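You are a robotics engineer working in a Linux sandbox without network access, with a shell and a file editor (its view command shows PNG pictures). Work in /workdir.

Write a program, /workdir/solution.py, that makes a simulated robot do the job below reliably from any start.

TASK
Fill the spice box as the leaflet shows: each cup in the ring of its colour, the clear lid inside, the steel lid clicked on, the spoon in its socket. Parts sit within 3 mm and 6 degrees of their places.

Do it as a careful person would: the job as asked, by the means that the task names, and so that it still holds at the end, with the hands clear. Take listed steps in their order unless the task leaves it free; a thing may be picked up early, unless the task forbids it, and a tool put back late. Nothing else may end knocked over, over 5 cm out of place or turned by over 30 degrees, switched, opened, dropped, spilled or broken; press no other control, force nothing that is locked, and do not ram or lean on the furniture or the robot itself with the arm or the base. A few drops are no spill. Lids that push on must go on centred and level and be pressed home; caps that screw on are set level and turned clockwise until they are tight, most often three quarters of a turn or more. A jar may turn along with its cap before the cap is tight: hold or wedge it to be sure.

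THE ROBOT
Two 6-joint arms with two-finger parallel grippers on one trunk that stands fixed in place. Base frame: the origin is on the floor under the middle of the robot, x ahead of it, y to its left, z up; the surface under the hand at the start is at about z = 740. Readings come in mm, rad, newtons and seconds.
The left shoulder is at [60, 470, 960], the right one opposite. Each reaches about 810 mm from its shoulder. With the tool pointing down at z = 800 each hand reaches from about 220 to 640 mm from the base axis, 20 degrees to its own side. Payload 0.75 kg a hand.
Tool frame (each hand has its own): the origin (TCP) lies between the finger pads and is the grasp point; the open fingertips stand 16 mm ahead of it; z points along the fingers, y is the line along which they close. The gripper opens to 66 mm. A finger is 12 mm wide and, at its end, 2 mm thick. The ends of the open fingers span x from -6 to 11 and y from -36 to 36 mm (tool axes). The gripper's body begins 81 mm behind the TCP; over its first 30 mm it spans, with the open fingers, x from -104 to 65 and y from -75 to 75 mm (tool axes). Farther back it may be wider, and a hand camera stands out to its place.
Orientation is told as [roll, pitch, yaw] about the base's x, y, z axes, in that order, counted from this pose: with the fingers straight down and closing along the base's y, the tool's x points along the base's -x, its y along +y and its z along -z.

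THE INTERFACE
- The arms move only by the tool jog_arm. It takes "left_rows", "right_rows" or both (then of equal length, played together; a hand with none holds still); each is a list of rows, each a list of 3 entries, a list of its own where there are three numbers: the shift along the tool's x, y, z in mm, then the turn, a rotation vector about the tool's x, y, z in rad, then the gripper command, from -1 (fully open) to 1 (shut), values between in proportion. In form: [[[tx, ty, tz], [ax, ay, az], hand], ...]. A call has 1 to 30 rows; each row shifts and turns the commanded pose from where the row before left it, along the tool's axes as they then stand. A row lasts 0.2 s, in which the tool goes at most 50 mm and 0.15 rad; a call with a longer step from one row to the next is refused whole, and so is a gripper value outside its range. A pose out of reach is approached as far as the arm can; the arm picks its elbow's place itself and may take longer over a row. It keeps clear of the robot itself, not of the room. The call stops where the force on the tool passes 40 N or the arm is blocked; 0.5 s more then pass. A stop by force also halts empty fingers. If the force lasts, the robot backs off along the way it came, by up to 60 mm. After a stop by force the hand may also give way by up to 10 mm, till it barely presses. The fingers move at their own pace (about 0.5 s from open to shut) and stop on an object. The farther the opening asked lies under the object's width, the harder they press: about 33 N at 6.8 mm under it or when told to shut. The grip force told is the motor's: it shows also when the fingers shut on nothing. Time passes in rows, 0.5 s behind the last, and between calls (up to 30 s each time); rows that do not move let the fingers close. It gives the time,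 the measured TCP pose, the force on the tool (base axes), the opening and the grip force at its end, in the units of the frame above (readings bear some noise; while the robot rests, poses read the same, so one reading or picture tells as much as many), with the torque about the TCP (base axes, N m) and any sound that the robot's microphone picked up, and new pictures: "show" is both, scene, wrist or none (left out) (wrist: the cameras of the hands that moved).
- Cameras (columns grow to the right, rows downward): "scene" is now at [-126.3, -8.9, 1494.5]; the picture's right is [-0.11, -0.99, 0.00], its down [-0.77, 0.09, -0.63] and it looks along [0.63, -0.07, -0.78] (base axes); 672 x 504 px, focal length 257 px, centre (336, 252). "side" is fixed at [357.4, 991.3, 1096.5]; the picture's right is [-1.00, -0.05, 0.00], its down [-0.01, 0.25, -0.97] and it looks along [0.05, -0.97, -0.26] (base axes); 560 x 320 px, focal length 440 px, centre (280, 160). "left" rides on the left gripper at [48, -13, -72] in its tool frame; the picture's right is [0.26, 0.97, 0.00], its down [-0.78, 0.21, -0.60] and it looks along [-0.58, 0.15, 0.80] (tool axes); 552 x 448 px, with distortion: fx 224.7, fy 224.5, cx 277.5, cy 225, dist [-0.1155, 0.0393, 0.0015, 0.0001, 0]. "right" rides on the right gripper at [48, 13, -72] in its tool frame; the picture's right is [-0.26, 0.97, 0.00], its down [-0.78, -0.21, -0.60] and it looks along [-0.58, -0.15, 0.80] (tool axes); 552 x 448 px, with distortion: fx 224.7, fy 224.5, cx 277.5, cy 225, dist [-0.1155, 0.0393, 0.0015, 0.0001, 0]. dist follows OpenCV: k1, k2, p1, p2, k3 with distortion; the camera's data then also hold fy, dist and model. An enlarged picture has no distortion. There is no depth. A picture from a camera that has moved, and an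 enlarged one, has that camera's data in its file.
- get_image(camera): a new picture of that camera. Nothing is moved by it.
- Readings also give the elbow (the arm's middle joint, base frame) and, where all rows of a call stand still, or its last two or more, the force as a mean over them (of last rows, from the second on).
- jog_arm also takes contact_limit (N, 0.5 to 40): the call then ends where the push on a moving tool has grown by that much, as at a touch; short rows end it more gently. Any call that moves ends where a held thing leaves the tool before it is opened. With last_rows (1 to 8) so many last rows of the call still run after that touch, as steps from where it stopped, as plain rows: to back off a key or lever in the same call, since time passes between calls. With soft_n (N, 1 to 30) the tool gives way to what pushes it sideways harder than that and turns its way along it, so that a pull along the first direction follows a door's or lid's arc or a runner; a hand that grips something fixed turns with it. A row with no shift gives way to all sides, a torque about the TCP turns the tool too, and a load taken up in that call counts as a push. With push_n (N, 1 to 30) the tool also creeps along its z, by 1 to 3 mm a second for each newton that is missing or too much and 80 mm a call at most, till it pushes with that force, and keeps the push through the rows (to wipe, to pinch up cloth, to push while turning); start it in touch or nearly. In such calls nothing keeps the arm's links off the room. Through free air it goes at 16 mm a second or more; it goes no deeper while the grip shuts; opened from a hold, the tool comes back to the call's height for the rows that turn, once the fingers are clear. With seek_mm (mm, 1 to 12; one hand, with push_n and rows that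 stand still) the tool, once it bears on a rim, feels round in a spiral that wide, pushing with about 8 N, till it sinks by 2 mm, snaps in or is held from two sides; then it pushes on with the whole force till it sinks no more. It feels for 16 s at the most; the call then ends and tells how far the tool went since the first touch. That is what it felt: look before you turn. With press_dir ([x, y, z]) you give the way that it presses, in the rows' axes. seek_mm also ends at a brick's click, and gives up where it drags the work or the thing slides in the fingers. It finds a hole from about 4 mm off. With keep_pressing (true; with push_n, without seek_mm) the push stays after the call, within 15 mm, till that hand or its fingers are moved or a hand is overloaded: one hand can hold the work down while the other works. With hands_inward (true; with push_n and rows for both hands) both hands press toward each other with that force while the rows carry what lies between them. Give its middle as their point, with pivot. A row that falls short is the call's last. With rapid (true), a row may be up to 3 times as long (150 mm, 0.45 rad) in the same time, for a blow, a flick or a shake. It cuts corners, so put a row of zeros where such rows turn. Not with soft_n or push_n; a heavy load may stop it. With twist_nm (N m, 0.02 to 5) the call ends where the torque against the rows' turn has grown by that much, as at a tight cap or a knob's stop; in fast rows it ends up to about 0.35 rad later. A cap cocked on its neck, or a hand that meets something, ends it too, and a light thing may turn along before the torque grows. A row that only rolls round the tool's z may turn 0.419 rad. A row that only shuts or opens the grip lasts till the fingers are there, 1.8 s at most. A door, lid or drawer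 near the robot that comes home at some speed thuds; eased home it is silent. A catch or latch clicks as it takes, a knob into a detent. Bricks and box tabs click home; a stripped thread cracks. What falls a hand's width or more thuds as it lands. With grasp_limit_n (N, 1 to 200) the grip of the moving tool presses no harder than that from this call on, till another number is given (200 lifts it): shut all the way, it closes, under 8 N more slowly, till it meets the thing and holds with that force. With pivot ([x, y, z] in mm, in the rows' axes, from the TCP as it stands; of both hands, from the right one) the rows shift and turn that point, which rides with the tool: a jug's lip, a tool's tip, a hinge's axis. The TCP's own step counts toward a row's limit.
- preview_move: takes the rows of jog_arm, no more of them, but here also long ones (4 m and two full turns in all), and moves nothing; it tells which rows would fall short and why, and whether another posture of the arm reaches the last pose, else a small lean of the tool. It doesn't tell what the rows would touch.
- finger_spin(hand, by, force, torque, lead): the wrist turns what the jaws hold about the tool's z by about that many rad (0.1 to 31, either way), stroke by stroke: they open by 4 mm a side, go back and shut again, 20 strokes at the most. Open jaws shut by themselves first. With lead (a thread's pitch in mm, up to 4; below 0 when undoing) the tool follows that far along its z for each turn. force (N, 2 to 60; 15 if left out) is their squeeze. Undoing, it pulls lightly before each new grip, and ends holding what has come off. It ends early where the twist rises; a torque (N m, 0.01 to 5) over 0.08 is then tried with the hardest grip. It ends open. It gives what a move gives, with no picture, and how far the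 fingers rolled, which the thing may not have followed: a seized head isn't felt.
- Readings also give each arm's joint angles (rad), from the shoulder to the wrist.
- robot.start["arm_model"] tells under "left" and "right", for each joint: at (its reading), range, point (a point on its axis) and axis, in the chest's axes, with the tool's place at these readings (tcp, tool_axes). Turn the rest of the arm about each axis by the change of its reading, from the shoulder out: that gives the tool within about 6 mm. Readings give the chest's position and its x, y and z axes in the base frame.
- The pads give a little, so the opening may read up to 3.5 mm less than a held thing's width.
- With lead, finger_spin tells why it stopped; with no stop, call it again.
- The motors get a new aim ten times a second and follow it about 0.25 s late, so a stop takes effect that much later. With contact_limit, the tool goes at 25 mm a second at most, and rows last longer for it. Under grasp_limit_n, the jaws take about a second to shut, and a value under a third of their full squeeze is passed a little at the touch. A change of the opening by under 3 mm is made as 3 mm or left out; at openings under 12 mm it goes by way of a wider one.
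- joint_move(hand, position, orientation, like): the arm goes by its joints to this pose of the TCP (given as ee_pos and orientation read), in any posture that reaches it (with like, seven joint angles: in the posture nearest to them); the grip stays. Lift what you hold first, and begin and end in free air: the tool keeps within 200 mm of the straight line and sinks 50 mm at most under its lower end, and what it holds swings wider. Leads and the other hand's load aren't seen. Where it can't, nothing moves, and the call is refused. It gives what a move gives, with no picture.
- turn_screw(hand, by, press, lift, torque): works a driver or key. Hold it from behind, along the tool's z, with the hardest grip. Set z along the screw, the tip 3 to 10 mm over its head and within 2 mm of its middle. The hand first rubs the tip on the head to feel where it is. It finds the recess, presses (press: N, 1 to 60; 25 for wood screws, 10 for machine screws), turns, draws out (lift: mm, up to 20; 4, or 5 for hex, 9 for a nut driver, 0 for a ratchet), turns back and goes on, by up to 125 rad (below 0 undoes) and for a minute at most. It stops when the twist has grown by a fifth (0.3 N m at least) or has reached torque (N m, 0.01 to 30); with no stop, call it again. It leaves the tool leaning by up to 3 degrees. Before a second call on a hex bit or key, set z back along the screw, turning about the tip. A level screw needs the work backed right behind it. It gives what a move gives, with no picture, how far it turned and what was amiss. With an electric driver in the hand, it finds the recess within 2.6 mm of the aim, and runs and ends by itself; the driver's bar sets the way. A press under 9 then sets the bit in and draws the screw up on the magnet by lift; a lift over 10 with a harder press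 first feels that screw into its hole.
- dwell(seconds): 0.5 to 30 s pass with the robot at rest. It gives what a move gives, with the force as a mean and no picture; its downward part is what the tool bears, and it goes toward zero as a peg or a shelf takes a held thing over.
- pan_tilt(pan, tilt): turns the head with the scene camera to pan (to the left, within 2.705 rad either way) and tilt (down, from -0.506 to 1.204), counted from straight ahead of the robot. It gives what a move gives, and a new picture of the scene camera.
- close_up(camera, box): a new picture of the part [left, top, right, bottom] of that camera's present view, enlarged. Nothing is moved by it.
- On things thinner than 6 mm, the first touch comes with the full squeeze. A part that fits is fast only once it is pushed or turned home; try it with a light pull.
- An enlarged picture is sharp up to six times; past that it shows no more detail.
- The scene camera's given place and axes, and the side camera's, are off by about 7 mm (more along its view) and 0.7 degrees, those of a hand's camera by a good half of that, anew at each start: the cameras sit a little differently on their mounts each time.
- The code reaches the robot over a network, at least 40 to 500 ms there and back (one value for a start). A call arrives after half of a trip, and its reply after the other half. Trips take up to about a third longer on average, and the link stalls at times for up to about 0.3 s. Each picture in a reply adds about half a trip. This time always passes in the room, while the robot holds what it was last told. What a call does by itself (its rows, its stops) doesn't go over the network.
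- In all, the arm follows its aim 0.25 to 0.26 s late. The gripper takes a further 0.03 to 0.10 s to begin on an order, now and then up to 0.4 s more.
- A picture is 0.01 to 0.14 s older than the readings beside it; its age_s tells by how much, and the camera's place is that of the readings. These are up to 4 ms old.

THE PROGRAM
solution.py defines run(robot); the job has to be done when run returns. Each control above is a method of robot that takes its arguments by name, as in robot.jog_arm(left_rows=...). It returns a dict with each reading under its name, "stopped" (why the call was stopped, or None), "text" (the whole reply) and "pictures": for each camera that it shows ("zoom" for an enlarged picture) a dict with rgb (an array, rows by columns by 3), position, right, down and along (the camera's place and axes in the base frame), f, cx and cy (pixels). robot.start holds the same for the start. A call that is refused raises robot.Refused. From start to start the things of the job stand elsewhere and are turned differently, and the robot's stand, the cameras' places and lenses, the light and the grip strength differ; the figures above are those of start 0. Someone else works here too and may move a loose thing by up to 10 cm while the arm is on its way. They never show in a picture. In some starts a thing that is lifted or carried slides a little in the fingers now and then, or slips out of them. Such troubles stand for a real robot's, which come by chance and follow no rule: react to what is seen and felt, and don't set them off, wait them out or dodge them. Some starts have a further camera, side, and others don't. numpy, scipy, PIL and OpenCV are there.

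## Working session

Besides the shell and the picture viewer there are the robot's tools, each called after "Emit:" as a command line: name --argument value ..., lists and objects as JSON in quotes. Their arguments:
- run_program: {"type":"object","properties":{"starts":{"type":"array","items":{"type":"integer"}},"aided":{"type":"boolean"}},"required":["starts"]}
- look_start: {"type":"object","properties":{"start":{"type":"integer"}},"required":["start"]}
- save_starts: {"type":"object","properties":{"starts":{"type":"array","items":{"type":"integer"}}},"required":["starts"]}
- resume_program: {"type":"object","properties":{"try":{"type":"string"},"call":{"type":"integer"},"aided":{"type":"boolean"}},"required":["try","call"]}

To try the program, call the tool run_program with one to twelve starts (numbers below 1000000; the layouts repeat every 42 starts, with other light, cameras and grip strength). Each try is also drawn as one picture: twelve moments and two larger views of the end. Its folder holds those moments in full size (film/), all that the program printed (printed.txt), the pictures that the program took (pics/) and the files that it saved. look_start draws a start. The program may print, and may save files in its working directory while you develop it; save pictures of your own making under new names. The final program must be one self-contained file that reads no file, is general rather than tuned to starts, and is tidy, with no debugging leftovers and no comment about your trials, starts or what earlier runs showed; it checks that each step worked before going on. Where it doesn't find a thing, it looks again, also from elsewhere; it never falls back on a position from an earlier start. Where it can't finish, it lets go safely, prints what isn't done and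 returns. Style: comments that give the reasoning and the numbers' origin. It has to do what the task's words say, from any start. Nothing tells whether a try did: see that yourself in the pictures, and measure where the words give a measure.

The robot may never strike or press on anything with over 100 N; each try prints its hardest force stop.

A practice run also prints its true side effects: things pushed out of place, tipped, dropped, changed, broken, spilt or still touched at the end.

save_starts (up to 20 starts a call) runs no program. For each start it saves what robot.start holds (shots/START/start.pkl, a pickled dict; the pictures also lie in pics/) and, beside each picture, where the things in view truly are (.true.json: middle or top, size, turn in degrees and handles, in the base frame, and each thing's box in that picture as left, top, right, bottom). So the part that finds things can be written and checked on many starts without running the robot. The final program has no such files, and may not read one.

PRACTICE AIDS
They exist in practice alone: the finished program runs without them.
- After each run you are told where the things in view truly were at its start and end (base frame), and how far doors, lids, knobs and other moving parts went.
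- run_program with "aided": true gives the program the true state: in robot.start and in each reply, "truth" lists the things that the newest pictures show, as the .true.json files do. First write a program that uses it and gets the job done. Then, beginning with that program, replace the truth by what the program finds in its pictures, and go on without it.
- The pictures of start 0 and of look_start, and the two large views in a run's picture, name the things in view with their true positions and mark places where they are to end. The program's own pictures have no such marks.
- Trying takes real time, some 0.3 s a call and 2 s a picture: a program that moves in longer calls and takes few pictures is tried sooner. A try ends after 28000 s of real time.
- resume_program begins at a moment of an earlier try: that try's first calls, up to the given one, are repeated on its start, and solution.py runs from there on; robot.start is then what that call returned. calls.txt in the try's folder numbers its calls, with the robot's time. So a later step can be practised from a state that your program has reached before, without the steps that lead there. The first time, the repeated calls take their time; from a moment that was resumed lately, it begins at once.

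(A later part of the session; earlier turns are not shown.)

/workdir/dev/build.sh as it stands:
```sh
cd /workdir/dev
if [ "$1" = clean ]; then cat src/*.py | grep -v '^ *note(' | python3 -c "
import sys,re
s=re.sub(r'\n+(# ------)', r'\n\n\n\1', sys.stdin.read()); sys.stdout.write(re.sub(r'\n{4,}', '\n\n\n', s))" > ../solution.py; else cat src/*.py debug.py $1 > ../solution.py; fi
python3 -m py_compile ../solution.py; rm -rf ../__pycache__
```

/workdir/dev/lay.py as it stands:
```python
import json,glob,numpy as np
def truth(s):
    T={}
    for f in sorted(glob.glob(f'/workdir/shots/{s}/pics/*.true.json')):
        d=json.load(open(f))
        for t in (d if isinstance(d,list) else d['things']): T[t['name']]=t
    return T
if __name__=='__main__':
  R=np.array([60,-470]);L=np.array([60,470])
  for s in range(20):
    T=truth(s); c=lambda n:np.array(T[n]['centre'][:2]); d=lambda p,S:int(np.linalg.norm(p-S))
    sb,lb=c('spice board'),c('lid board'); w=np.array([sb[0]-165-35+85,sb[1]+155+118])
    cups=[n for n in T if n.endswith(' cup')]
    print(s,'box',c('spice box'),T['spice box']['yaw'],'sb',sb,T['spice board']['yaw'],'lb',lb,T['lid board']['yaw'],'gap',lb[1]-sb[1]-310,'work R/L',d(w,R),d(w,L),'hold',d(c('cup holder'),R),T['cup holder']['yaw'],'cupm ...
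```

```bash
cd /workdir/dev; cat src/80_*
```

```text
# ----------------------------------------------------------------------------------- the job

# A part's place: the thing that takes it and the pose there; the heights above that at which the part
# meets one guide after another, and the one at which it is level with the highest thing round it; how
# far short of its place the hand may seem to stop if the part has not come down on an edge; and where
# to aim, one try after another, before looking again.
Seat = namedtuple("Seat", "parent pose guides rim short hops", defaults=[2.5, [(0, 0, 0)]])
# The parts have 0.6 to 2.2 mm of play all round, and the notch has 1.5 mm to either side of the key.
HOPS = [(0, 0, 0), *around((0, 0, 0), 1.8), *around((0, 0, 0), 3.4) @ rot_z(30 * DEG)]
KEY_HOPS = [(0, y, 0) for y in (0, 1.6, -1.6, 3, -3)]
# The middle half of a hand's picture, where the fingers and what they hold are.
CLOSE = (138, 70, 414, 294)
TOUCH = np.zeros(6)
# The eleven parts take some fifteen actions. A part is given up after this many troubles with it.
MOST_ACTIONS, MOST_TROUBLES = 90, 8


class Job:
    def __init__(self, robot):
        self.robot = robot
        self.world = world = World(robot)
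        world.arms = {side: Arm(world, side) for side in ("right", "left")}
        self.plan = Planner(world)
        # In the leaflet's order.
        self.seats = {world.holder: Seat(world.box, pose(BOX_FLOOR * UP), (34, 17.5), 52, 3.5, KEY_HOPS)}
        self.seats.update((cup, Seat(world.holder, pose(RINGS[cup.name]), (HOLDER_TOP,), 52)) for cup in world.cups)
        self.seats[world.clear_lid] = Seat(world.box, pose((BOX_FLOOR + CUP_TOP) * UP), (9,), 9)
        self.seats[world.steel_lid] = Seat(world.box, pose(48 * UP), (9,), 9, 4.8)
        self.seats[world.spoon] = Seat(world.box, SOCKET, (31,), 50, 12)
        self.spoon_stand = Seat(world.block, pose(), (22,), 22, 12)
        self.head = self.box_home = None
        self.to_review = []
        self.slides, self.troubles = Counter(), Counter()

    # Looking.

    def park(self, arm):
        """Out to the side and up, where the hand hides nothing from the head."""
        out = 1 if arm.name == "left" else -1
        goal = pose((330, 520 * out, 980), tool_axes(0.2 * out))
        if self.head is None:
            arm.jump(goal)
        elif norm((arm.here - goal)[:3, 3]) > 60:
            arm.move(*self.plan.way(arm, goal), step=40)

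    def overview(self):
        """Check with the head that the loose things are where they were, and search for the others."""
        world = self.world
        for arm in world.arms.values():
            self.park(arm)
        if self.head is None:
            self.head = View(self.robot.pan_tilt(pan=0.0, tilt=0.9)["pictures"]["scene"])
        survey = Survey(world, self.head)
        for thing in world.others():
            loose = thing.parent is None or thing.parent is world.block and self.troubles[thing]
            if loose and not survey.confirm(thing):
                world.lose(thing)
        while self.to_review:
            self.review(survey, self.to_review.pop())
        survey.hunt(world.things)

    def review(self, survey, thing):
        """A part that was felt to go home counts as seated unless the head finds it somewhere else."""
        world, parent = self.world, thing.parent
        there, place = world.belief.value[thing.name], world.at(thing)
        if thing in world.others() and not (survey.confirm(thing) and norm((world.at(thing) - place)[:3, 3]) < 5):
            world.lose(thing)
            survey.hunt([thing])
            note("review", thing.name, thing.known, (world.at(thing) - place)[:3, 3])
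            if not thing.known or norm((world.at(thing) - place)[:3, 3]) < 8:
                world.settle(thing, there, thing.play(), parent)

    def locate(self, thing):
        """What the head has not found may lie behind something, so the hands look from above and from the sides."""
        world = self.world
        for arm in world.arms.values():
            if thing.known:
                return
            out = 1 if arm.name == "left" else -1
            if world.boards[arm.name == "left"].known:
                self.calibrate(arm)
            arm.ask_opening(0)      # shut fingers hide the least
            for x, y, yaw in ((350, 280, 0), (470, 130, -0.4), (520, 330, 0)):
                if not thing.known:
                    arm.move(*self.plan.way(arm, pose((x, out * y, 990), tool_axes(out * yaw, 0.1))))
                    Survey(world, world.picture(arm)).hunt([thing])
            self.park(arm)
        if not thing.known:
            self.troubles[thing] += 2      # three such searches are enough
            raise Trouble(f"the {thing.name} is nowhere to be seen")

    def look(self, arm, thing, slack, close=False):
        """Look at a thing with a hand's camera; Trouble if it is not about where it should be.

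        After each miss the hand allows for more, as the head can misjudge how high a thing lies.
        """
        view = self.world.picture(arm, CLOSE if close else None)
        if thing is self.world.spoon and close and not arm.held and tilt_of(self.world.at(thing)) < 0.5:
            self.check_hollow(view, slack)
        if not self.world.observe(view, thing, slack * (1 + arm.misses) ** 2):
            arm.misses += 1
            raise Trouble(f"the {arm.name} hand does not see the {thing.name} where it should be")

    def check_hollow(self, view, slack):
        """Which way the spoon looks shows only from close above, where the right way fits better by 0.2."""
        world, spoon, half_turn = self.world, self.world.spoon, upright((0, 0, 0), np.pi)
        expected, prior = world.belief.predict(*world.model(view, spoon))
        same, other = (world.match(view, spoon, world.at(spoon) @ F, expected @ F, prior + slack)
                       for F in (pose(), half_turn))
        note("hollow", same and same.share, other and other.share)
        if same and other and other.share > max(same.share + 0.1, 0.6):
            world.settle(spoon, world.belief.value[spoon.name] @ half_turn, slack, spoon.parent)
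            raise Trouble("the spoon has its hollow on the other side")

    def zoom_on(self, thing):
        return self.world.enlarged(self.head, apply(self.world.at(thing), thing.middle), 6)

    def calibrate(self, arm):
        """Learn an arm's errors by looking at the large things on its side from three postures."""
        if arm.calibrated:
            return
        world, found = self.world, 0
        board, out = world.boards[arm.name == "left"], 1 if arm.name == "left" else -1
        arm.set_opening(66)
        world.find_fingers(arm)
        marks = [t for t in world.others() if t in (world.steel_lid, world.box, world.holder, board, world.clear_lid)]
        for x, y, z, yaw, lean in ((-50, -30, 950, -0.3, 0), (0, -130, 930, -0.9, 0.35), (-40, 0, 910, 0.6, -0.2)):
            goal = pose(world.at(board)[:3, 3] * [1, 1, 0] + (x, out * y, z), tool_axes(out * yaw, lean))
            arm.move(*self.plan.way(arm, goal))
            view = world.picture(arm)
            # The nearest thing with clear edges comes first, while the errors are still large.
            marks.sort(key=lambda t: norm((world.at(t) - goal)[:2, 3]) + 200 * (t in (board, world.clear_lid)))
            found += sum(bool(world.observe(view, thing)) for thing in marks)
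        if found < 4:
            arm.forget_offsets()
            raise Trouble(f"the {arm.name} hand does not recognise the things under it")
        arm.calibrated = True

    # Taking and putting.

    def pick(self, thing, plan):
        """Take a thing, looking at it from two heights on the way down. Returns the arm that has it."""
        world, hold, arm = self.world, self.plan.hold[thing], plan.arm
        self.calibrate(arm)
        arm.ask_opening(hold.opening)
        arm.move(*self.plan.way(arm, above(world.at(thing) @ plan.grasp, hold.clear + 30)))
        if thing.parent:
            slack = thing.play(1.5) + thing.spread(0, 0, 0, 0.2 * bool(self.troubles[thing]))
            world.observe(world.picture(arm), thing.parent, thing.parent.spread(6, 0.5, 0.005, 0.08))
        else:
            _, doubt, tilt = world.rest(thing, world.at(thing)[:3, 3])
            slack = thing.spread(6, doubt, max(tilt, 0.005), 0.08, world.at(thing))
        self.look(arm, thing, slack)
        plan = self.plan.carry(thing, world.at(thing), plan.goals, arm)
        if plan is None:
            raise Trouble(f"seen from near by, the {thing.name} cannot be taken as planned")
        arm.move(*self.plan.way(arm, above(world.at(thing) @ plan.grasp, hold.clear)))
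        self.look(arm, thing, slack, close=thing.radius < 30)
        goal = world.at(thing) @ plan.grasp
        arm.ask_opening(plan.opening)
        arm.arrive(above(goal, hold.clear), 2, 6)
        arm.arrive(goal, 1.5, 2)
        if norm(arm.miss(goal)) > 5:
            raise Trouble(f"the fingers do not get down to the {thing.name}")
        # 6.8 mm under a thing's width gives the full squeeze.
        arm.set_opening(hold.width - 9)
        if abs(arm.opening - hold.width) > 3:
            raise Trouble(f"the fingers shut to {arm.opening:.0f} mm on the {thing.name}")
        # Shutting squares the thing up with the pads and centres it between them.
        grip = shifted(inv(plan.grasp), -between(goal, arm.here)[:3] * [1, 0, 1])
        world.settle(thing, grip, thing.spread(1.5, 1.5, 0.03, hold.twist, pivot=apply(plan.grasp, PINCH)), arm)
        arm.held = thing
        arm.move(shifted(arm.here, 30 * UP), step=12)
        self.check_grip(arm)
        arm.misses = 0
        return arm

    def holds(self, arm):
        return arm.held is not None and arm.opening > self.plan.hold[arm.held].width - 3.5

    def check_grip(self, arm):
        """See how the thing sits in the fingers now, for it may have slid."""
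        world, thing = self.world, arm.held
        if not self.holds(arm):
            raise Trouble(f"the {thing.name} has slipped out of the fingers")
        pinch, twist = apply(inv(self.grip_of(arm)), PINCH), self.plan.hold[thing].twist
        world.belief.loosen(thing.name, thing.spread(0.3, 0.3, 0.004, 0.1 * twist, pivot=pinch))
        slack = thing.spread(3, 4, 0.1, twist, pivot=pinch)
        # The hand looks along the spoon, so how that has swung or slid is for the head to see.
        if thing is world.spoon and world.observe(self.zoom_on(thing), thing, slack):
            world.observe(world.picture(arm, CLOSE), thing)
        else:
            self.look(arm, thing, slack, close=thing.radius < 30)

    def grip_of(self, arm):
        return self.world.belief.value[arm.held.name]

    def best_goal(self, arm, goals):
        price, place = self.plan.placing(arm, arm.held, [inv(self.grip_of(arm))], goals)[0]
        if price == np.inf:
            raise Trouble(f"as the {arm.held.name} sits in the fingers, it cannot be put down there")
        return place

    def release(self, arm, place, spread, parent=None):
        """Open a little, so as to touch nothing near by, and go straight up."""
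        thing, hold = arm.held, self.plan.hold[arm.held]
        arm.set_opening(hold.width + LOOSE)
        arm.held = None
        self.world.settle(thing, place, spread, parent)
        arm.move(shifted(arm.here, (hold.clear + 20) * UP), step=12)

    def set_down(self, arm, goals):
        """Leave what the hand holds at a free spot."""
        thing, place = arm.held, self.best_goal(arm, goals)
        arm.move(*self.plan.way(arm, shifted(place @ inv(self.grip_of(arm)), 25 * UP)))
        with contextlib.suppress(Trouble):      # it has to be put down even if it cannot be made out
            self.check_grip(arm)
        if not self.holds(arm):
            raise Trouble(f"the {thing.name} has slipped out of the fingers")
        hand = place @ inv(self.grip_of(arm))
        arm.arrive(shifted(hand, 6 * UP), 3, 3)
        arm.move(shifted(hand, -2 * UP), step=4, extra=TOUCH)
        rests = goals[0] if tilt_of(place) < 1 and not thing.turns else place      # a tipped cup rocks upright
        self.release(arm, rests, thing.spread(3, 0.5, 0.002, 0.05))

    def put_away(self, arm):
        """Put down what the hand holds: the spoon in its block, else upright, else as it can."""
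        thing = arm.held
        if thing is self.world.spoon and self.world.block.known:
            with contextlib.suppress(Trouble):
                return self.insert(arm, self.spoon_stand)
            self.lift(arm)
        for ways in (self.plan.standing, self.plan.lying) if arm.held else ():
            for p in self.plan.free_spots(thing):
                goals = sum(ways(thing, p), [])
                if self.plan.placing(arm, thing, [inv(self.grip_of(arm))], goals)[0][0] < np.inf:
                    return self.set_down(arm, goals)

    def goals(self, thing, seat=None):
        """The poses at which a part counts as in its place. A round one may be turned any way."""
        seat = seat or self.seats[thing]
        base = self.goals(seat.parent)[0] if seat.parent in self.unseated() else self.world.at(seat.parent)
        poses = [base @ seat.pose @ upright((0, 0, 0), yaw) for yaw in YAWS]
        if seat is self.spoon_stand:
            return [T for T in poses if self.plan.carry(thing, T, self.goals(thing))] or poses
        return poses[:1] if thing.turns else poses

    def check_seat(self, arm, parent):
        """Look at what is to take the held part; where the part hides it from the hand, the head looks."""
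        world, view, base = self.world, self.world.picture(arm), self.world.chain(parent)[-1]
        seen = world.observe(view, base, base.spread(4, 0.3, 0.003, 0.06))
        if parent is not base:
            seen = world.observe(view, parent, parent.play(2)) or seen
        if not seen and world.observe(self.zoom_on(base), base, news_only=True) is False:
            raise Trouble(f"the {base.name} is not where it was")

    def insert(self, arm, seat):
        """Bring the held part into a seat, steering by pictures of both."""
        world, thing = self.world, arm.held
        over = seat.rim + self.plan.hold[thing].droop
        there = inv(world.at(seat.parent)) @ self.best_goal(arm, self.goals(thing, seat))

        def hand(height, aside=(0, 0, 0)):
            return world.at(seat.parent) @ pose(height * UP + aside) @ there @ inv(self.grip_of(arm))

        for hops in (seat.hops, HOPS[:7], HOPS):
            arm.move(*self.plan.way(arm, hand(over)))
            self.check_grip(arm)
            self.check_seat(arm, seat.parent)
            self.best_goal(arm, [world.at(seat.parent) @ there])
            foot = self.grip_of(arm)[:3, 3]
            marks = apply(self.grip_of(arm), [(0, 0, 0)] + [(79, 0, HOLDER_TOP)] * (thing is world.holder))
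            arm.arrive(hand(over - 5), 2, 4, foot)
            for k, aside in enumerate(hops):
                world.heard = ""
                for height in seat.guides[-1 if k else 0:]:
                    if arm.arrive(hand(height + 4, aside), 0.8, 2.5, marks) > 3.5:
                        raise Trouble(f"the hand does not get the {thing.name} over its place")
                    note("mouth", np.array(aside), arm.miss(hand(height, aside), marks).ravel())
                # Aiming 3 mm too low makes sure of the touch; the soft joints then press with some 3 N.
                arm.move(hand(-3, aside), step=5, extra=TOUCH)
                note("down", arm.miss(hand(0), marks).ravel(), arm.reply[arm.name + "_ft_force"])
                if arm.miss(hand(0), foot)[2] < seat.short and (thing is not world.steel_lid or self.press(arm, foot)):
                    if thing is world.holder or thing in world.cups:
                        self.centre(arm, there)
                    return self.release(arm, there, thing.play(), seat.parent)
        raise Trouble(f"the {thing.name} does not go down into its place")

    def centre(self, arm, there):
        """The holder's play and a cup's add up to 3 mm, so whatever is held draws it to the box's middle."""
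        world = self.world
        place = world.at(world.box) @ pose(BOX_FLOOR * UP + there[:3, 3] * [1, 1, 0], there[:3, :3])
        goal, foot = place @ inv(self.grip_of(arm)), self.grip_of(arm)[:3, 3]
        if norm(arm.miss(goal, foot)[:2]) > 1.2:
            # It is let go just off the floor, as touching down again would take it aside by a millimetre.
            arm.arrive(shifted(goal, 1.5 * UP), 0.7, 1.5, foot)
            note("centred", arm.miss(goal, foot))
            if arm.held is not world.holder:
                world.belief.loosen(world.holder.name, world.holder.play())

    def press(self, arm, foot):
        """Press the steel lid straight down, harder and harder, and tell whether it was heard to snap on."""
        home = shifted(arm.here, -2 * UP)
        for newtons in range(8, 45, 6):      # the robot itself stops at 40 N
            if "snap" in self.world.heard or arm.go(home, extra=arm.bearing(-newtons * UP, foot)):
                break
            note("press", newtons, arm.miss(home, foot), arm.reply[arm.name + "_ft_force"])
        arm.go(arm.here, extra=TOUCH)
        return "snap" in self.world.heard

    def check_seated(self, arm, thing):
        """Look at a part that has been let go; if it is seen to sit wrong, it counts as loose again."""
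        world, seat = self.world, self.seats[thing]
        if thing is world.steel_lid:      # it has snapped on, and must not be pulled at any more
            return
        # Straight from above, the rim of a cup cannot be told from its spice; that is left to the head.
        if thing is world.spoon:
            world.observe(self.zoom_on(thing), thing)
            seen = world.observe(world.picture(arm, CLOSE), thing, thing.play(0.3) + thing.spread(0, 0, 0, 0.2))
        else:
            seen = thing not in world.cups and world.observe(world.picture(arm), thing, thing.spread(3, 4, 0.05, 0.1))
        if seen:
            there = world.belief.value[thing.name]
            off = between(seat.pose @ upright((0, 0, 0), 0 if thing.turns else yaw_of(there)), there)
            note("seated", thing.name, off[:3], off[3:] / DEG)
            if norm(off[:3]) > 3 or abs(off[5]) > 4.5 * DEG or norm(off[3:5]) > 5 * DEG and thing is not world.spoon:
                world.settle(thing, world.at(thing), thing.spread(1, 1, 0.01, 0.02))
                raise Trouble(f"the {thing.name} does not sit in its place")
        # The lid is about to hide the cups, so after the last one all are looked at once more.
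        self.to_review = list(world.cups) if thing is world.cups[-1] else [thing]

    # Moving the box.

    def slide_box(self, target):
        world, box = self.world, self.world.box
        arm, first, _ = self.plan.shove(target)
        self.calibrate(arm)
        arm.ask_opening(SHOVE_OPENING)
        arm.move(*self.plan.way(arm, shifted(first, 70 * UP)))
        self.look(arm, box, box.spread(6, 0.5, 0.003, 0.05))
        _, first, last = self.plan.shove(target, arm)
        arm.move(*self.plan.way(arm, shifted(first, 45 * UP)))
        arm.arrive(shifted(first, 40 * UP), 3, 6)
        arm.arrive(first, 3, 2)
        if norm(arm.miss(first)) > 7:
            raise Trouble("the fingers do not get down beside the wall of the box")
        # The waist gives 8 mm to a newton, so what the hand falls short by is added as it goes.
        shift, extra = (last - first)[:3, 3], np.zeros(6)
        for s in [*np.linspace(0, 1, int(norm(shift) / 30) + 2)[1:], 1]:
            goal = shifted(first, s * shift)
            stopped = arm.go(goal, step=8, extra=extra)
            note("slid", arm.miss(goal), arm.reply[arm.name + "_ft_force"], extra * STIFFNESS)
            extra += 0.8 * (arm.reading_for(goal) - arm.q)
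            if stopped or norm(arm.reply[arm.name + "_ft_force"]) > 25:
                break
        moved = unit(shift) * max(unit(shift) @ (arm.here - first)[:3, 3] - 14, 0)
        world.settle(box, shifted(world.at(box), moved), box.spread(6, 0.5, 0.002, 0.12))
        back = shifted(arm.here, -12 * unit(shift))
        arm.move(back, shifted(back, 70 * UP), step=12)
        self.look(arm, box, box.spread(15, 0.5, 0.002, 0.2))

    def draw_box_near(self, target):
        """Slide the box to where both arms reach into it, after moving aside what stands in its way."""
        world, here = self.world, self.world.at(self.world.box)
        shift = target - here[:3, 3]
        lane = [(apply(here, (x, y, 0)) + s * shift, r + 5)
                for s in np.linspace(0, 1, 12) for x, y, r, _ in world.box.solids]
        for thing in self.seats:
            if thing.known and thing.parent is None:
                if min(norm(world.at(thing)[:2, 3] - p[:2]) - r for p, r in lane) < thing.radius:
                    goals = [shifted(goal, shift) for goal in self.goals(thing)]
                    return self.move_aside(thing, goals, [(p, r + 25) for p, r in lane])
        self.slide_box(target)

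    # The steps.

    def move_aside(self, thing, goals, keep_clear=()):
        plan = self.plan.by_way_of(thing, goals, keep_clear)
        if plan is None:
            raise Trouble(f"no hand can bring the {thing.name} nearer to its place")
        self.set_down(self.pick(thing, plan), plan.goals)

    def homeward(self):
        """Where the closed box goes: as near its first place as leaves the spoon 15 mm of reach to spare."""
        world, here = self.world, self.world.at(self.world.box)[:3, 3]
        astray, goal = here - self.box_home, self.goals(world.spoon)[0]
        for left in np.arange(25, norm(astray) - 10, 15):
            farther = shifted(goal, (left - 15) * unit(astray) - astray)
            if self.plan.carry(world.spoon, world.at(world.spoon), [farther]):
                return self.box_home + left * unit(astray)
        return None

    def advance(self, thing):
        """One action toward seating a part."""
        world, seat = self.world, self.seats[thing]
        for arm in world.arms.values():
            if arm.misses > 2:      # either its errors are misjudged, or the head has taken something else for the part
                arm.forget_offsets()
                if thing.parent is None:
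                    world.lose(thing)
        for needed in (*world.boards, world.box, *[world.block] * (thing is world.spoon), thing):
            self.locate(needed)
        if self.box_home is None:
            self.box_home = world.at(world.box)[:3, 3].copy()
        too_far, target = self.plan.beyond_reach(world.at(world.box)[:3, 3]), self.plan.workplace()
        if thing is world.spoon:
            # A spoon that lies, or looks an awkward way, is first stood in its block and taken afresh from there.
            if tilt_of(world.at(thing)) > 0.5 or not self.plan.carry(thing, world.at(thing), self.goals(thing)):
                seat = self.spoon_stand
            # The box goes back before the spoon is put in, which sliding would turn.
            elif self.slides[thing] < 3 and (target := self.homeward()) is not None:
                self.slides[thing] += 1
                return self.slide_box(target)
        elif too_far > self.plan.beyond_reach(target) + 15 and self.slides[thing] < 6:
            self.slides[thing] += 1
            return self.draw_box_near(target)
        plan = self.plan.carry(thing, world.at(thing), self.goals(thing, seat))
        if plan is None:
            return self.move_aside(thing, self.goals(thing, seat))
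        arm = plan.arm
        note("plan", thing.name, plan.price, plan.arm.name, np.arccos(-plan.grasp[2, 2]) / DEG)
        if thing.radius > 80:
            # A wide part hides the box, so the hand looks at that first, from where it is going to be.
            self.calibrate(arm)
            place = self.plan.placing(arm, thing, [plan.grasp], plan.goals)[0][1]
            arm.ask_opening(66)
            arm.move(*self.plan.way(arm, shifted(place @ plan.grasp, 75 * UP)))
            self.look(arm, world.box, world.box.spread(4, 0.3, 0.003, 0.08))
            plan = plan._replace(goals=self.goals(thing))
        self.insert(self.pick(thing, plan), seat)
        if seat is not self.spoon_stand:
            self.check_seated(arm, thing)

    def lift(self, arm):
        """Raise a hand clear of the table, first letting go of whatever it has shut on by mistake."""
        if arm.held and not self.holds(arm):
            self.world.lose(arm.held)
            arm.held = None
        if arm.held is None and arm.opening > arm.asked + 2:
            arm.set_opening(arm.opening + LOOSE)
        if arm.here[2, 3] < TABLE + 120:
            arm.go(shifted(arm.here, (TABLE + 130 - arm.here[2, 3]) * UP), step=12)

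    def recover(self):
        """After trouble: lift the hands clear, and put down what they still hold so as to take it afresh."""
        for arm in self.world.arms.values():
            for _ in range(3):
                with contextlib.suppress(Trouble, self.robot.Refused):
                    self.lift(arm)
                    if not arm.held:
                        break
                    self.put_away(arm)
            if arm.held:      # no free spot could be reached, so it is lowered where it is until it touches
                thing = arm.held
                arm.go(shifted(arm.here, (TABLE - self.world.at(thing)[2, 3]) * UP), step=4, extra=TOUCH)
                self.release(arm, self.world.at(thing), thing.spread(5, 5, 0.1, 0.1))

    def unseated(self):
        return [thing for thing, seat in self.seats.items() if thing.parent is not seat.parent]

    def do(self):
        """Seat the parts in order, looking the table over before each action. Returns what is left undone."""
        for _ in range(MOST_ACTIONS):
            try:
                self.overview()
                if not self.unseated():
                    break
                self.advance(self.unseated()[0])
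            except Exception as why:      # whatever has gone wrong, the hands must not be left as they are
                print(f"Trouble: {why}.")
                note(traceback.format_exc()) if not isinstance(why, Trouble) else None
                self.recover()
                self.troubles.update(self.unseated()[:1])
                if max(self.troubles.values(), default=0) > MOST_TROUBLES:
                    break
        for arm in self.world.arms.values():
            with contextlib.suppress(Trouble, self.robot.Refused):
                self.park(arm)
        return self.unseated()


def run(robot):
    undone = Job(robot).do()
    if undone:
        print("Not in place: " + ", ".join(thing.name for thing in undone) + ".")
    else:
        print("The spice box is filled and closed, and the spoon is in its socket.")
```

```bash
cd /workdir/dev; cat debug.py; cat rp.py; cat t_plan.py; cat lib.py
```

```text
# ===== development aids =====
import pickle, time, traceback, os
np.set_printoptions(precision=1, suppress=True, linewidth=200)
LOG=open('log.txt','w'); REC=[]; CUR={'t':0,'n':0,'truth':{},'seen':[],'used':None}
NM={'box':'spice box','holder':'cup holder','steel lid':'spice box lid','clear lid':'clear inner lid','spoon':'spice spoon','right board':'spice board','left board':'lid board','mustard':'mustard seed cup','chilli':'chilli powder cup','spoon block':'-'}
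MID={'box':(0,-13,28),'holder':(0,0,10),'steel lid':(0,0,25),'clear lid':(0,0,10.5),'spoon':(0,0,41.5),'right board':(0,0,15),'left board':(0,0,4)}
_print=print
def note(*a):
    LOG.write(f"[{CUR['t']:.0f}] "+' '.join(f'{x:.2f}' if isinstance(x,float) else str(x) for x in a)+'\n'); LOG.flush()
def print(*a): note(*a); _print(f"[{CUR['t']:.0f}]",*[str(x)[:110] if 'Traceback' not in str(x) else x for x in a])
class Spy:
    def __init__(s,r): s.r=r; s.start=r.start; s.Refused=r.Refused
    def __getattr__(s,n):
        f=getattr(s.r,n)
        def g(**k):
            r=f(**k); CUR['calls']=CUR.get('calls',0)+1
            if r.get('pictures') and r.get('truth'): CUR['truth']={t['name']:t for t in r['truth']}; CUR.setdefault('alltruth',{}).update(CUR['truth'])
            return r
        return g
def terr(w,t):
    tr=CUR['truth'].get(NM.get(t.name,t.name+' cup'))
    if not tr: return ''
    T=w.at(t); e=apply(T,MID.get(t.name,(0,0,21.5)))-tr['centre']
    return f"T{np.array(tr['centre']).astype(int)}e{e.round().astype(int)}"+(f"y{wrap(yaw_of(T)-(tr['yaw']+90)*DEG)/DEG:.0f}@{tr['yaw']+90:.0f}" if t.turns else '')+(f"t{tilt_of(T)/DEG:.0f}/{tr['tilt']}" if tr['tilt']>2 or tilt_of(T)>.05 else '')
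_take=Arm.take
def take(self,reply):
    _take(self,reply); CUR['t']=reply['t']
    REC.append(('read',reply['t'],self.name,self.read,getattr(self,'aim',None),self.opening,reply[self.name+'_ft_force']))
    for l in reply['text'].split('\n'):
        if 'heard' in l.lower(): note('SOUND',l)
    if reply['stopped']: note('STOP',self.name,reply['stopped'][:90],self.read[:3,3],'call',CUR.get('calls'))
Arm.take=take
_pic=World.picture
def picture(self,arm=None,box=None):
    flush(self); v=_pic(self,arm,box); CUR['n']+=1; v.n=CUR['n']; v.marks=[]; v.words=[]; CUR.setdefault('views',[]).append(v); return v
World.picture=picture
def flush(w,all=False):
    keep=[]
    for v in CUR.get('views',[]):
        if v.arm is None and not all: keep.append(v); continue
        im=(v.rgb[...,::-1]**0.75*255).astype(np.uint8)
        for uv,ok in v.marks:
            for u in np.round(uv).astype(int): im[np.clip(u[1],0,im.shape[0]-1),np.clip(u[0],0,im.shape[1]-1)]=(0,255,0) if ok else (0,0,255)
        cv2.putText(im,f"{v.n} "+' '.join(v.words)[:70],(2,12),0,0.42,(0,255,255),1)
        cv2.imwrite(f'v{v.n:03d}.jpg',im,[1,88])
    CUR['views']=keep
_match=World.match
def match(self,view,thing,place,e,p):
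    r=_match(self,view,thing,place,e,p); CUR['seen'].append(r); return r
World.match=match
_ti=World.take_in
def take_in(self,view,thing,seen): CUR['used']=seen; _ti(self,view,thing,seen)
World.take_in=take_in
_obs=World.observe
def observe(self,view,thing,slack=None,news_only=False):
    CUR['seen']=[]; CUR['used']=None; exp,pri=self.belief.predict(*self.model(view,thing)); place=self.at(thing)
    r=_obs(self,view,thing,slack,news_only); S=[s for s in CUR['seen'] if s]
    if not S:
        if view.arm: note(f"v{view.n}",view.arm.name[0],thing.name,'unseen')
        return r
    s=CUR['used'] or S[0]
    P=self.visible(view,thing,s.pose,place@inv(s.pose))[0]; view.marks.append((view.pixels(apply(s.pose,P)),r)); view.words.append(f'{thing.name[:5]}{s.share*100:.0f}')
    d=between(exp,s.pose); d=np.r_[place[:3,:3]@d[:3],place[:3,:3]@d[3:]/DEG]
    if view.arm or not r or s is not S[0]: note(f"v{view.n}",view.arm.name[0] if view.arm else 's',thing.name,'HELD' if isinstance(thing.parent,Arm) else '',r,'/'.join(f'{x.share:.2f}' for x in S),'MOVED' if s is not S[0] else '',len(P),d,terr(self,thing))
    if r: REC.append(('see',CUR['t'],view.n,view.arm and view.arm.name,view.arm and view.arm.q.copy(),view.told,thing.name,getattr(thing.parent,'name',None),view.arm and view.arm.held and view.arm.held.name,tuple(s),self.at(thing)))
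    return r
World.observe=observe
_trial=Survey.trial
def trial(self,thing,T,loose=None):
    f=_trial(self,thing,T,loose)
    if f and (CUR.get('old') or loose): X=self.world.camera(f.view)@f.seen.pose; note('  find',thing.name,'loose' if loose else '',float(f.merit),float(f.seen.share),apply(X,thing.middle),tilt_of(X)/DEG)
    return f
Survey.trial=trial
def wrapj(name):
    f=getattr(Job,name)
    def g(self,*a,**k):
        if name!='calibrate' or not a[0].calibrated: note('>',name,*[x.name for x in a if hasattr(x,'name')],'call',CUR.get('calls'))
        REC.append(('step',CUR['t'],name,[x.name for x in a if hasattr(x,'name')])); return f(self,*a,**k)
    setattr(Job,name,g)
for n in('calibrate','put_away','pick','set_down','insert','slide_box','recover'): wrapj(n)
_ov=Job.overview
def ov(self):
    _ov(self); w=self.world; flush(w,True); CUR['truth']=CUR.get('alltruth',{})
    now={t.name:w.at(t)[:3,3] if t.known else None for t in w.things}; old=CUR.get('old',{}); CUR['old']=now
    note('survey',*[f"{t.name}:{'?' if now[t.name] is None else np.round(now[t.name]).astype(int)}"+(f'y{yaw_of(w.at(t))/DEG:.0f}' if t.turns and t.known else '')+(f't{tilt_of(w.at(t))/DEG:.0f}' if t.known and tilt_of(w.at(t))>.05 else '')+(terr(w,t) if old and t.name in w.belief.value else '') for t in w.things if now[t.name] is None or old.get(t.name) is None or norm(now[t.name]-old[t.name])>6])
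Job.overview=ov
def verdict(job):
    job.robot.get_image(camera='scene'); T=CUR['truth']
    if 'spice box' not in T: return
    b=T['spice box']; B=upright(b['centre'],(b['yaw']+90)*DEG)@pose((0,13,-28)); out=[]
    for t,s in job.seats.items():
        tr=T.get(NM.get(t.name,t.name+' cup')) or CUR['alltruth'][NM.get(t.name,t.name+' cup')]
        want=B@(job.seats[job.world.holder].pose if s.parent is job.world.holder else pose())@s.pose; e=tr['centre']-apply(want,MID.get(t.name,(0,0,21.5)))
        y=wrap((tr['yaw']-b['yaw'])*DEG)/DEG if t.turns else 0
        if NM.get(t.name,t.name+' cup') in T or t.parent is not s.parent: out.append(f"{t.name[:4]}{norm(e):.0f}"+(f'y{y:.0f}' if t.turns else '')+(f"t{tr['tilt']}" if tr['tilt']>1 else ''))
    print('END',' '.join(out))
_run=run
def run(robot):
    _init=Job.__init__
    def init(self,r): _init(self,r); CUR['job']=self
    Job.__init__=init; t0=time.time()
    try: _run(Spy(robot))
    except Exception: print(traceback.format_exc()[-700:])
    w=CUR['job'].world; flush(w,True); verdict(CUR['job'])
    for s,a in w.arms.items(): note(s,'offsets',w.belief.value[s]/DEG,'mount',between(a.told_mount,w.belief.value[a.mount])[:3])
    pickle.dump((REC,w.belief.value,{s:a.told_mount for s,a in w.arms.items()}),open('rec.pkl','wb')); note('real s',time.time()-t0)
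# rebuild a world from a run's final belief
from lib import *
G=load(99); G['note']=lambda *a:None; globals().update(G)
np.set_printoptions(precision=1,suppress=True,linewidth=180)
def world(run):
    R,val,mounts=pickle.load(open(f'../runs/{run}/rec.pkl','rb'))
    class Rb: start=pickle.load(open(f"../shots/{int(run.split('start')[1])%42}/start.pkl",'rb'))
    j=Job(Rb); w=j.world
    for k,v in val.items(): w.belief.put(k,v,np.ones(6)*1e-3)
    for s,a in w.arms.items(): a.told_mount=mounts[s]
    for t in w.things: t.known=t.name in val
    return j,w,R
def view(w,run,n,arm=None,opening=66):
    v=View(pic(run,n),arm)
    if arm: arm.q=joints(arm.name,v.told@inv(arm.told_mount)); arm.opening=opening
    return v
from lib import *
G=load(99); G['note']=lambda *a:None; globals().update(G)
import lay
NM={'box':'spice box','holder':'cup holder','steel lid':'spice box lid','clear lid':'clear inner lid','spoon block':'spice spoon','spoon':'spice spoon','right board':'spice board','left board':'lid board','mustard':'mustard seed cup','chilli':'chilli powder cup'}
AZ={6:0,15:200,1:180,7:180}
def make(s,dx=0,dy=0):
    class R: start=pickle.load(open(f'../shots/{s}/start.pkl','rb'))
    j=Job(R); w=j.world; T=lay.truth(s)
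    for t in w.things:
        tr=T[NM.get(t.name,t.name+' cup')]; yaw=(tr['yaw']+90)*DEG; p=np.r_[tr['centre'][:2],max(740,tr['foot_top_z'][0])]+[dx,dy,0]
        if t is w.box: p=p+13*heading(np.float64(yaw+np.pi/2))
        X=upright(p,yaw)
        if t in w.cups and tr['tilt']>10: X=pose(tr['centre'],rot_z(AZ[s]*DEG)@rot_y(tr['tilt']*DEG))@pose(-t.middle)
        w.settle(t,X,np.ones(6))
    w.table_edge=w.at(w.boards[0])[0,3]-205
    return j,w
ln=lambda T:int(np.arccos(-T[2,2])/DEG)
if __name__=='__main__':
  for s in map(int,sys.argv[1:]):
    j,w=make(s); t0=time.time(); out=[]; home=w.at(w.box)[:3,3].copy()
    wp=j.plan.workplace(); a,f,l=j.plan.shove(wp); out.append(f'pull {(wp-home).round()} {a.name[0]}{ln(f)} z{f[2,3]:.0f} {time.time()-t0:.0f}s')
    w.settle(w.box,upright(wp,yaw_of(w.at(w.box))),np.ones(6))
    for c in w.cups:
        if norm(w.at(c)[:2,3]-wp[:2])<113:
            p=j.plan.by_way_of(c,j.goals(c),[(wp,125),(wp+[90,0,0],125)]); w.settle(c,p.goals[0],np.ones(6)); out.append(f'aside {p.goals[0][:3,3].round()}')
    for t,seat in j.seats.items():
        for k in range(3):
            p=j.plan.carry(t,w.at(t),j.goals(t))
            if p: break
            t1=time.time(); p=j.plan.by_way_of(t,j.goals(t))
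            if not p: break
            pl=j.plan.placing(p.arm,t,[p.grasp],p.goals)[0][1]
            out.append(f'VIA {p.arm.name[0]}{ln(w.at(t)@p.grasp)}>{ln(pl@p.grasp)} {p.goals[0][:2,3].round()} t{tilt_of(pl)/DEG:.0f} {time.time()-t1:.0f}s'); w.settle(t,p.goals[0],np.ones(6))
        out.append(f'{t.name[:4]} '+(f'{p.arm.name[0]}{ln(p.grasp)} {p.price:.0f}' if p else 'NONE'))
        w.settle(t,seat.pose,np.ones(6),seat.parent)
    a,f,l=j.plan.shove(home); out.append(f'push {a.name[0]}{ln(f)} z{f[2,3]:.0f}')
    print(s,wp.round(),'|'.join(out),f'{time.time()-t0:.0f}s',flush=True)
import glob,pickle,sys,time
def load(upto=99):
    g={"note":lambda *a:None}
    for f in sorted(glob.glob('/workdir/dev/src/*.py')):
        if int(f.split('/')[-1][:2])<=upto: exec(compile(open(f).read(),f,'exec'),g)
    return g
import json,numpy as np
from PIL import Image
def pic(run,n):
    f=sorted(glob.glob(f'/workdir/runs/{run}/pics/*.png')); f=[x for x in f if not x.split('/')[-1].startswith('000')][n]
    d=json.load(open(f.replace('.png','.json'))); d['rgb']=np.array(Image.open(f).convert('RGB')); return d
def rec(run): return pickle.load(open(f'/workdir/runs/{run}/rec.pkl','rb'))[0]
```

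```bash
cd /workdir/dev
sh build.sh; ls ../shots | head -50 | tr '\n' ' '; cat lay.py
```

```text
0 1 10 11 12 13 14 15 16 17 18 19 2 3 4 5 6 7 8 9 import json,glob,numpy as np
def truth(s):
    T={}
    for f in sorted(glob.glob(f'/workdir/shots/{s}/pics/*.true.json')):
        d=json.load(open(f))
        for t in (d if isinstance(d,list) else d['things']): T[t['name']]=t
    return T
if __name__=='__main__':
  R=np.array([60,-470]);L=np.array([60,470])
  for s in range(20):
    T=truth(s); c=lambda n:np.array(T[n]['centre'][:2]); d=lambda p,S:int(np.linalg.norm(p-S))
    sb,lb=c('spice board'),c('lid board'); w=np.array([sb[0]-165-35+85,sb[1]+155+118])
    cups=[n for n in T if n.endswith(' cup')]
    print(s,'box',c('spice box'),T['spice box']['yaw'],'sb',sb,T['spice board']['yaw'],'lb',lb,T['lid board']['yaw'],'gap',lb[1]-sb[1]-310,'work R/L',d(w,R),d(w,L),'hold',d(c('cup holder'),R),T['cup holder']['yaw'],'cupmax',max(d(c(n),R) for n in cups),'lids',d(c('clear inner lid'),L),d(c('spice box lid'),L),T['clear inner lid']['tilt'],T['spice box lid']['tilt'],'spoon',T['spice spoon']['yaw'])
```

Emit:
run_program --starts '[36,39,40]' --aided true

```text
start 36: the program ran to its end; ended at 626 s after 382 calls; force stops 0; side effects: none; picture: runs/027_start36/film.png
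truly, at the start (base frame, mm): spice box middle [540.0, 66.0, 768.0], turned -87.0 degrees; cup holder middle [593.0, -302.0, 759.0], turned -176.0 degrees; salt cup middle [450.0, -170.0, 770.0], turned -90.0 degrees; turmeric cup middle [427.0, -386.0, 766.0], turned 102.0 degrees; mustard seed cup middle [545.0, -128.0, 770.0], turned 166.0 degrees; fennel cup middle [459.0, -231.0, 770.0], turned 4.0 degrees; chilli powder cup middle [644.0, -140.0, 770.0], turned 157.0 degrees; cumin cup middle [430.0, -102.0, 770.0], turned 128.0 degrees; rock salt cup middle [345.0, 4.0, 761.0], turned -178.0 degrees; clear inner lid middle [423.0, 292.0, 759.0], turned -84.0 degrees; spice spoon middle [365.0, -90.0, 791.0], turned -90.0 degrees; spice box lid middle [557.0, 433.0, 774.0], turned -84.0 degrees; spice board middle [500.0, -215.0, 755.0], turned -90.0 degrees; lid board middle [494.0, 366.0, 744.0], turned -84.0 degrees
truly, at the end (base frame, mm): spice box middle [521.0, 65.0, 768.0], turned -57.0 degrees; cup holder middle [513.0, 75.0, 755.0], turned -58.0 degrees; salt cup middle [514.0, 76.0, 766.0], turned -119.0 degrees; turmeric cup middle [544.0, 28.0, 766.0], turned -69.0 degrees; fennel cup middle [540.0, 125.0, 766.0], turned 66.0 degrees; chilli powder cup middle [485.0, 123.0, 766.0], turned -141.0 degrees; cumin cup middle [458.0, 74.0, 766.0], turned -6.0 degrees; rock salt cup middle [488.0, 26.0, 766.0], turned -146.0 degrees; clear inner lid middle [514.0, 75.0, 798.0], turned -97.0 degrees; spice spoon middle [570.0, -13.0, 792.0], turned -53.0 degrees; spice box lid middle [514.0, 76.0, 813.0], turned -129.0 degrees; lid board middle [494.0, 366.0, 744.0], turned -84.0 degrees; yellow t-shirt middle [683.0, -541.0, 772.0], its own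 corners (two of the hem, then the upper outer ends) [[604.0, -545.0, 741.0], [676.0, -537.0, 741.0], [732.0, -639.0, 741.0], [628.0, -464.0, 741.0]], the middle of its top edge [767.0, -564.0, 745.0], 21% lying open; spice board middle [500.0, -215.0, 755.0], turned -90.0 degrees
[114] Trouble: the left hand does not see the box where it should be.
[624] The spice box is filled and closed, and the spoon is in its socket.
[624] END hold1y-1 salt0 fenn1 must2 chil2 turm1 rock1 cumi1 clea1 stee0 spoo2y4t4

start 39: the program ran to its end; ended at 108 s after 57 calls; force stops 0; side effects: none; picture: runs/027_start39/film.png
truly, at the start (base frame, mm): spice box middle [545.0, 127.0, 768.0], turned -89.0 degrees; cup holder middle [609.0, -256.0, 759.0], turned -127.0 degrees; salt cup middle [449.0, -131.0, 770.0], turned -88.0 degrees; turmeric cup middle [421.0, -313.0, 770.0], turned 78.0 degrees; mustard seed cup middle [507.0, -57.0, 770.0], turned -166.0 degrees; fennel cup middle [442.0, -208.0, 770.0], turned -88.0 degrees; chilli powder cup middle [603.0, -74.0, 770.0], turned -109.0 degrees; cumin cup middle [336.0, -141.0, 770.0], turned 97.0 degrees; rock salt cup middle [441.0, -56.0, 770.0], turned -88.0 degrees; clear inner lid middle [428.0, 350.0, 759.0], turned -92.0 degrees; spice spoon middle [361.0, -54.0, 791.0], turned -88.0 degrees; spice box lid middle [580.0, 472.0, 774.0], turned -92.0 degrees; spice board middle [500.0, -174.0, 755.0], turned -88.0 degrees; lid board middle [508.0, 414.0, 744.0], turned -92.0 degrees
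truly, at the end (base frame, mm): spice box middle [380.0, 95.0, 768.0], turned -86.0 degrees; cup holder middle [609.0, -256.0, 759.0], turned -127.0 degrees; salt cup middle [449.0, -131.0, 770.0], turned -88.0 degrees; turmeric cup middle [421.0, -313.0, 770.0], turned 78.0 degrees; mustard seed cup middle [507.0, -57.0, 770.0], turned -166.0 degrees; fennel cup middle [442.0, -208.0, 770.0], turned -88.0 degrees; chilli powder cup middle [603.0, -74.0, 770.0], turned -109.0 degrees; cumin cup middle [336.0, -141.0, 770.0], turned 97.0 degrees; rock salt cup middle [441.0, -56.0, 770.0], turned -88.0 degrees; clear inner lid middle [428.0, 350.0, 759.0], turned -92.0 degrees; spice spoon middle [361.0, -54.0, 791.0], turned -88.0 degrees; spice box lid middle [580.0, 472.0, 774.0], turned -92.0 degrees; lid board middle [508.0, 414.0, 744.0], turned -92.0 degrees; yellow t-shirt middle [683.0, -491.0, 772.0], its own corners (two of the hem, then the upper outer ends) [[604.0, -495.0, 741.0], [676.0, -487.0, 741.0], [732.0, -589.0, 741.0], [628.0, -414.0, 741.0]], the middle of its top edge [767.0, -514.0, 745.0], 21% lying open
[68] Trouble: no hand can bring the holder nearer to its place.
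[68] Trouble: no hand can bring the holder nearer to its place.
[68] Trouble: no hand can bring the holder nearer to its place.
[68] Trouble: no hand can bring the holder nearer to its place.
[68] Trouble: no hand can bring the holder nearer to its place.
[68] Trouble: no hand can bring the holder nearer to its place.
[68] Trouble: no hand can bring the holder nearer to its place.
[68] Trouble: no hand can bring the holder nearer to its place.
[68] Trouble: no hand can bring the holder nearer to its place.
[68] Not in place: holder, salt, fennel, mustard, chilli, turmeric, rock salt, cumin, clear lid, steel lid, spoon.
[68] END hold431y-41 salt249 fenn348 must160 chil329 turm367 rock171 cumi274 clea250 stee418 spoo61y-2

start 40: the program ran to its end; ended at 1117 s after 545 calls; force stops 0; side effects: none; picture: runs/027_start40/film.png
truly, at the start (base frame, mm): spice box middle [543.0, 37.0, 768.0], turned -92.0 degrees; cup holder middle [525.0, -371.0, 759.0], turned -76.0 degrees; salt cup middle [400.0, -220.0, 770.0], turned -90.0 degrees; turmeric cup middle [245.0, -345.0, 761.0], turned 92.0 degrees; mustard seed cup middle [310.0, -33.0, 761.0], turned -159.0 degrees; fennel cup middle [390.0, -297.0, 770.0], turned -90.0 degrees; chilli powder cup middle [564.0, -223.0, 770.0], turned -127.0 degrees; cumin cup middle [471.0, -194.0, 770.0], turned 135.0 degrees; rock salt cup middle [395.0, -145.0, 770.0], turned -90.0 degrees; clear inner lid middle [387.0, 247.0, 759.0], turned -88.0 degrees; spice spoon middle [315.0, -140.0, 791.0], turned -90.0 degrees; spice box lid middle [531.0, 378.0, 774.0], turned -88.0 degrees; spice board middle [450.0, -265.0, 755.0], turned -90.0 degrees; lid board middle [463.0, 315.0, 744.0],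 turned -88.0 degrees
truly, at the end (base frame, mm): spice box middle [428.0, 14.0, 768.0], turned -88.0 degrees; cup holder middle [427.0, 27.0, 755.0], turned -89.0 degrees; salt cup middle [426.0, 28.0, 766.0], turned -103.0 degrees; turmeric cup middle [325.0, -346.0, 770.0], turned 60.0 degrees; mustard seed cup middle [476.0, 0.0, 766.0], turned 172.0 degrees; fennel cup middle [475.0, 55.0, 766.0], turned -29.0 degrees; chilli powder cup middle [426.0, 83.0, 766.0], turned -126.0 degrees; cumin cup middle [471.0, -194.0, 770.0], turned 135.0 degrees; rock salt cup middle [395.0, -145.0, 770.0], turned -90.0 degrees; clear inner lid middle [387.0, 247.0, 759.0], turned -88.0 degrees; spice spoon middle [315.0, -140.0, 791.0], turned -90.0 degrees; spice box lid middle [531.0, 378.0, 774.0], turned -88.0 degrees; lid board middle [463.0, 315.0, 744.0], turned -88.0 degrees; blue napkin middle [642.0, 618.0, 765.0], its own corners [[600.0, 626.0, 741.0], [638.0, 728.0, 741.0], [592.0, 637.0, 789.0], [707.0, 494.0, 743.0]], 21% lying open
[396] Trouble: the fingers do not get down to the turmeric.
[439] Trouble: the right hand does not see the turmeric where it should be.
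[470] Trouble: the right hand does not see the turmeric where it should be.
[485] Trouble: the right hand does not see the turmeric where it should be.
[802] Trouble: the left hand does not see the turmeric where it should be.
[894] Trouble: the right hand does not see the turmeric where it should be.
[945] Trouble: the right hand does not see the turmeric where it should be.
[999] Trouble: the right hand does not see the turmeric where it should be.
[1096] Trouble: the right hand does not recognise the things under it.
[1116] Not in place: turmeric, rock salt, cumin, clear lid, steel lid, spoon.
[1116] END hold1y-1 salt2 fenn2 must1 chil0 turm334t90 rock143 cumi264 clea227 stee368 spoo131y-2
```

Emit:
save_starts --starts '[20,21,22,23,24,25,26,27,28,29,30,31,32,33,34,35,36,37,38,39]'

```text
shots/20: start.pkl, pics/000_scene.true.json, pics/000_right.true.json, pics/000_left.true.json, pics/000_side.true.json
shots/21: start.pkl, pics/000_scene.true.json, pics/000_right.true.json, pics/000_left.true.json, pics/000_side.true.json
shots/22: start.pkl, pics/000_scene.true.json, pics/000_right.true.json, pics/000_left.true.json, pics/000_side.true.json
shots/23: start.pkl, pics/000_scene.true.json, pics/000_right.true.json, pics/000_left.true.json, pics/000_side.true.json
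shots/24: start.pkl, pics/000_scene.true.json, pics/000_right.true.json, pics/000_left.true.json, pics/000_side.true.json
shots/25: start.pkl, pics/000_scene.true.json, pics/000_right.true.json, pics/000_left.true.json, pics/000_side.true.json
shots/26: start.pkl, pics/000_scene.true.json, pics/000_right.true.json, pics/000_left.true.json, pics/000_side.true.json
shots/27: start.pkl, pics/000_scene.true.json, pics/000_right.true.json, pics/000_left.true.json, pics/000_side.true.json
shots/28: start.pkl, pics/000_scene.true.json, pics/000_right.true.json, pics/000_left.true.json, pics/000_side.true.json
shots/29: start.pkl, pics/000_scene.true.json, pics/000_right.true.json, pics/000_left.true.json, pics/000_side.true.json
shots/30: start.pkl, pics/000_scene.true.json, pics/000_right.true.json, pics/000_left.true.json, pics/000_side.true.json
shots/31: start.pkl, pics/000_scene.true.json, pics/000_right.true.json, pics/000_left.true.json, pics/000_side.true.json
shots/32: start.pkl, pics/000_scene.true.json, pics/000_right.true.json, pics/000_left.true.json, pics/000_side.true.json
shots/33: start.pkl, pics/000_scene.true.json, pics/000_right.true.json, pics/000_left.true.json, pics/000_side.true.json
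shots/34: start.pkl, pics/000_scene.true.json, pics/000_right.true.json, pics/000_left.true.json, pics/000_side.true.json
shots/35: start.pkl, pics/000_scene.true.json, pics/000_right.true.json, pics/000_left.true.json, pics/000_side.true.json
shots/36: start.pkl, pics/000_scene.true.json, pics/000_right.true.json, pics/000_left.true.json, pics/000_side.true.json
shots/37: start.pkl, pics/000_scene.true.json, pics/000_right.true.json, pics/000_left.true.json, pics/000_side.true.json
shots/38: start.pkl, pics/000_scene.true.json, pics/000_right.true.json, pics/000_left.true.json, pics/000_side.true.json
shots/39: start.pkl, pics/000_scene.true.json, pics/000_right.true.json, pics/000_left.true.json, pics/000_side.true.json
```

Emit:
save_starts --starts '[40,41]'

```text
shots/40: start.pkl, pics/000_scene.true.json, pics/000_right.true.json, pics/000_left.true.json, pics/000_side.true.json
shots/41: start.pkl, pics/000_scene.true.json, pics/000_right.true.json, pics/000_left.true.json, pics/000_side.true.json
```

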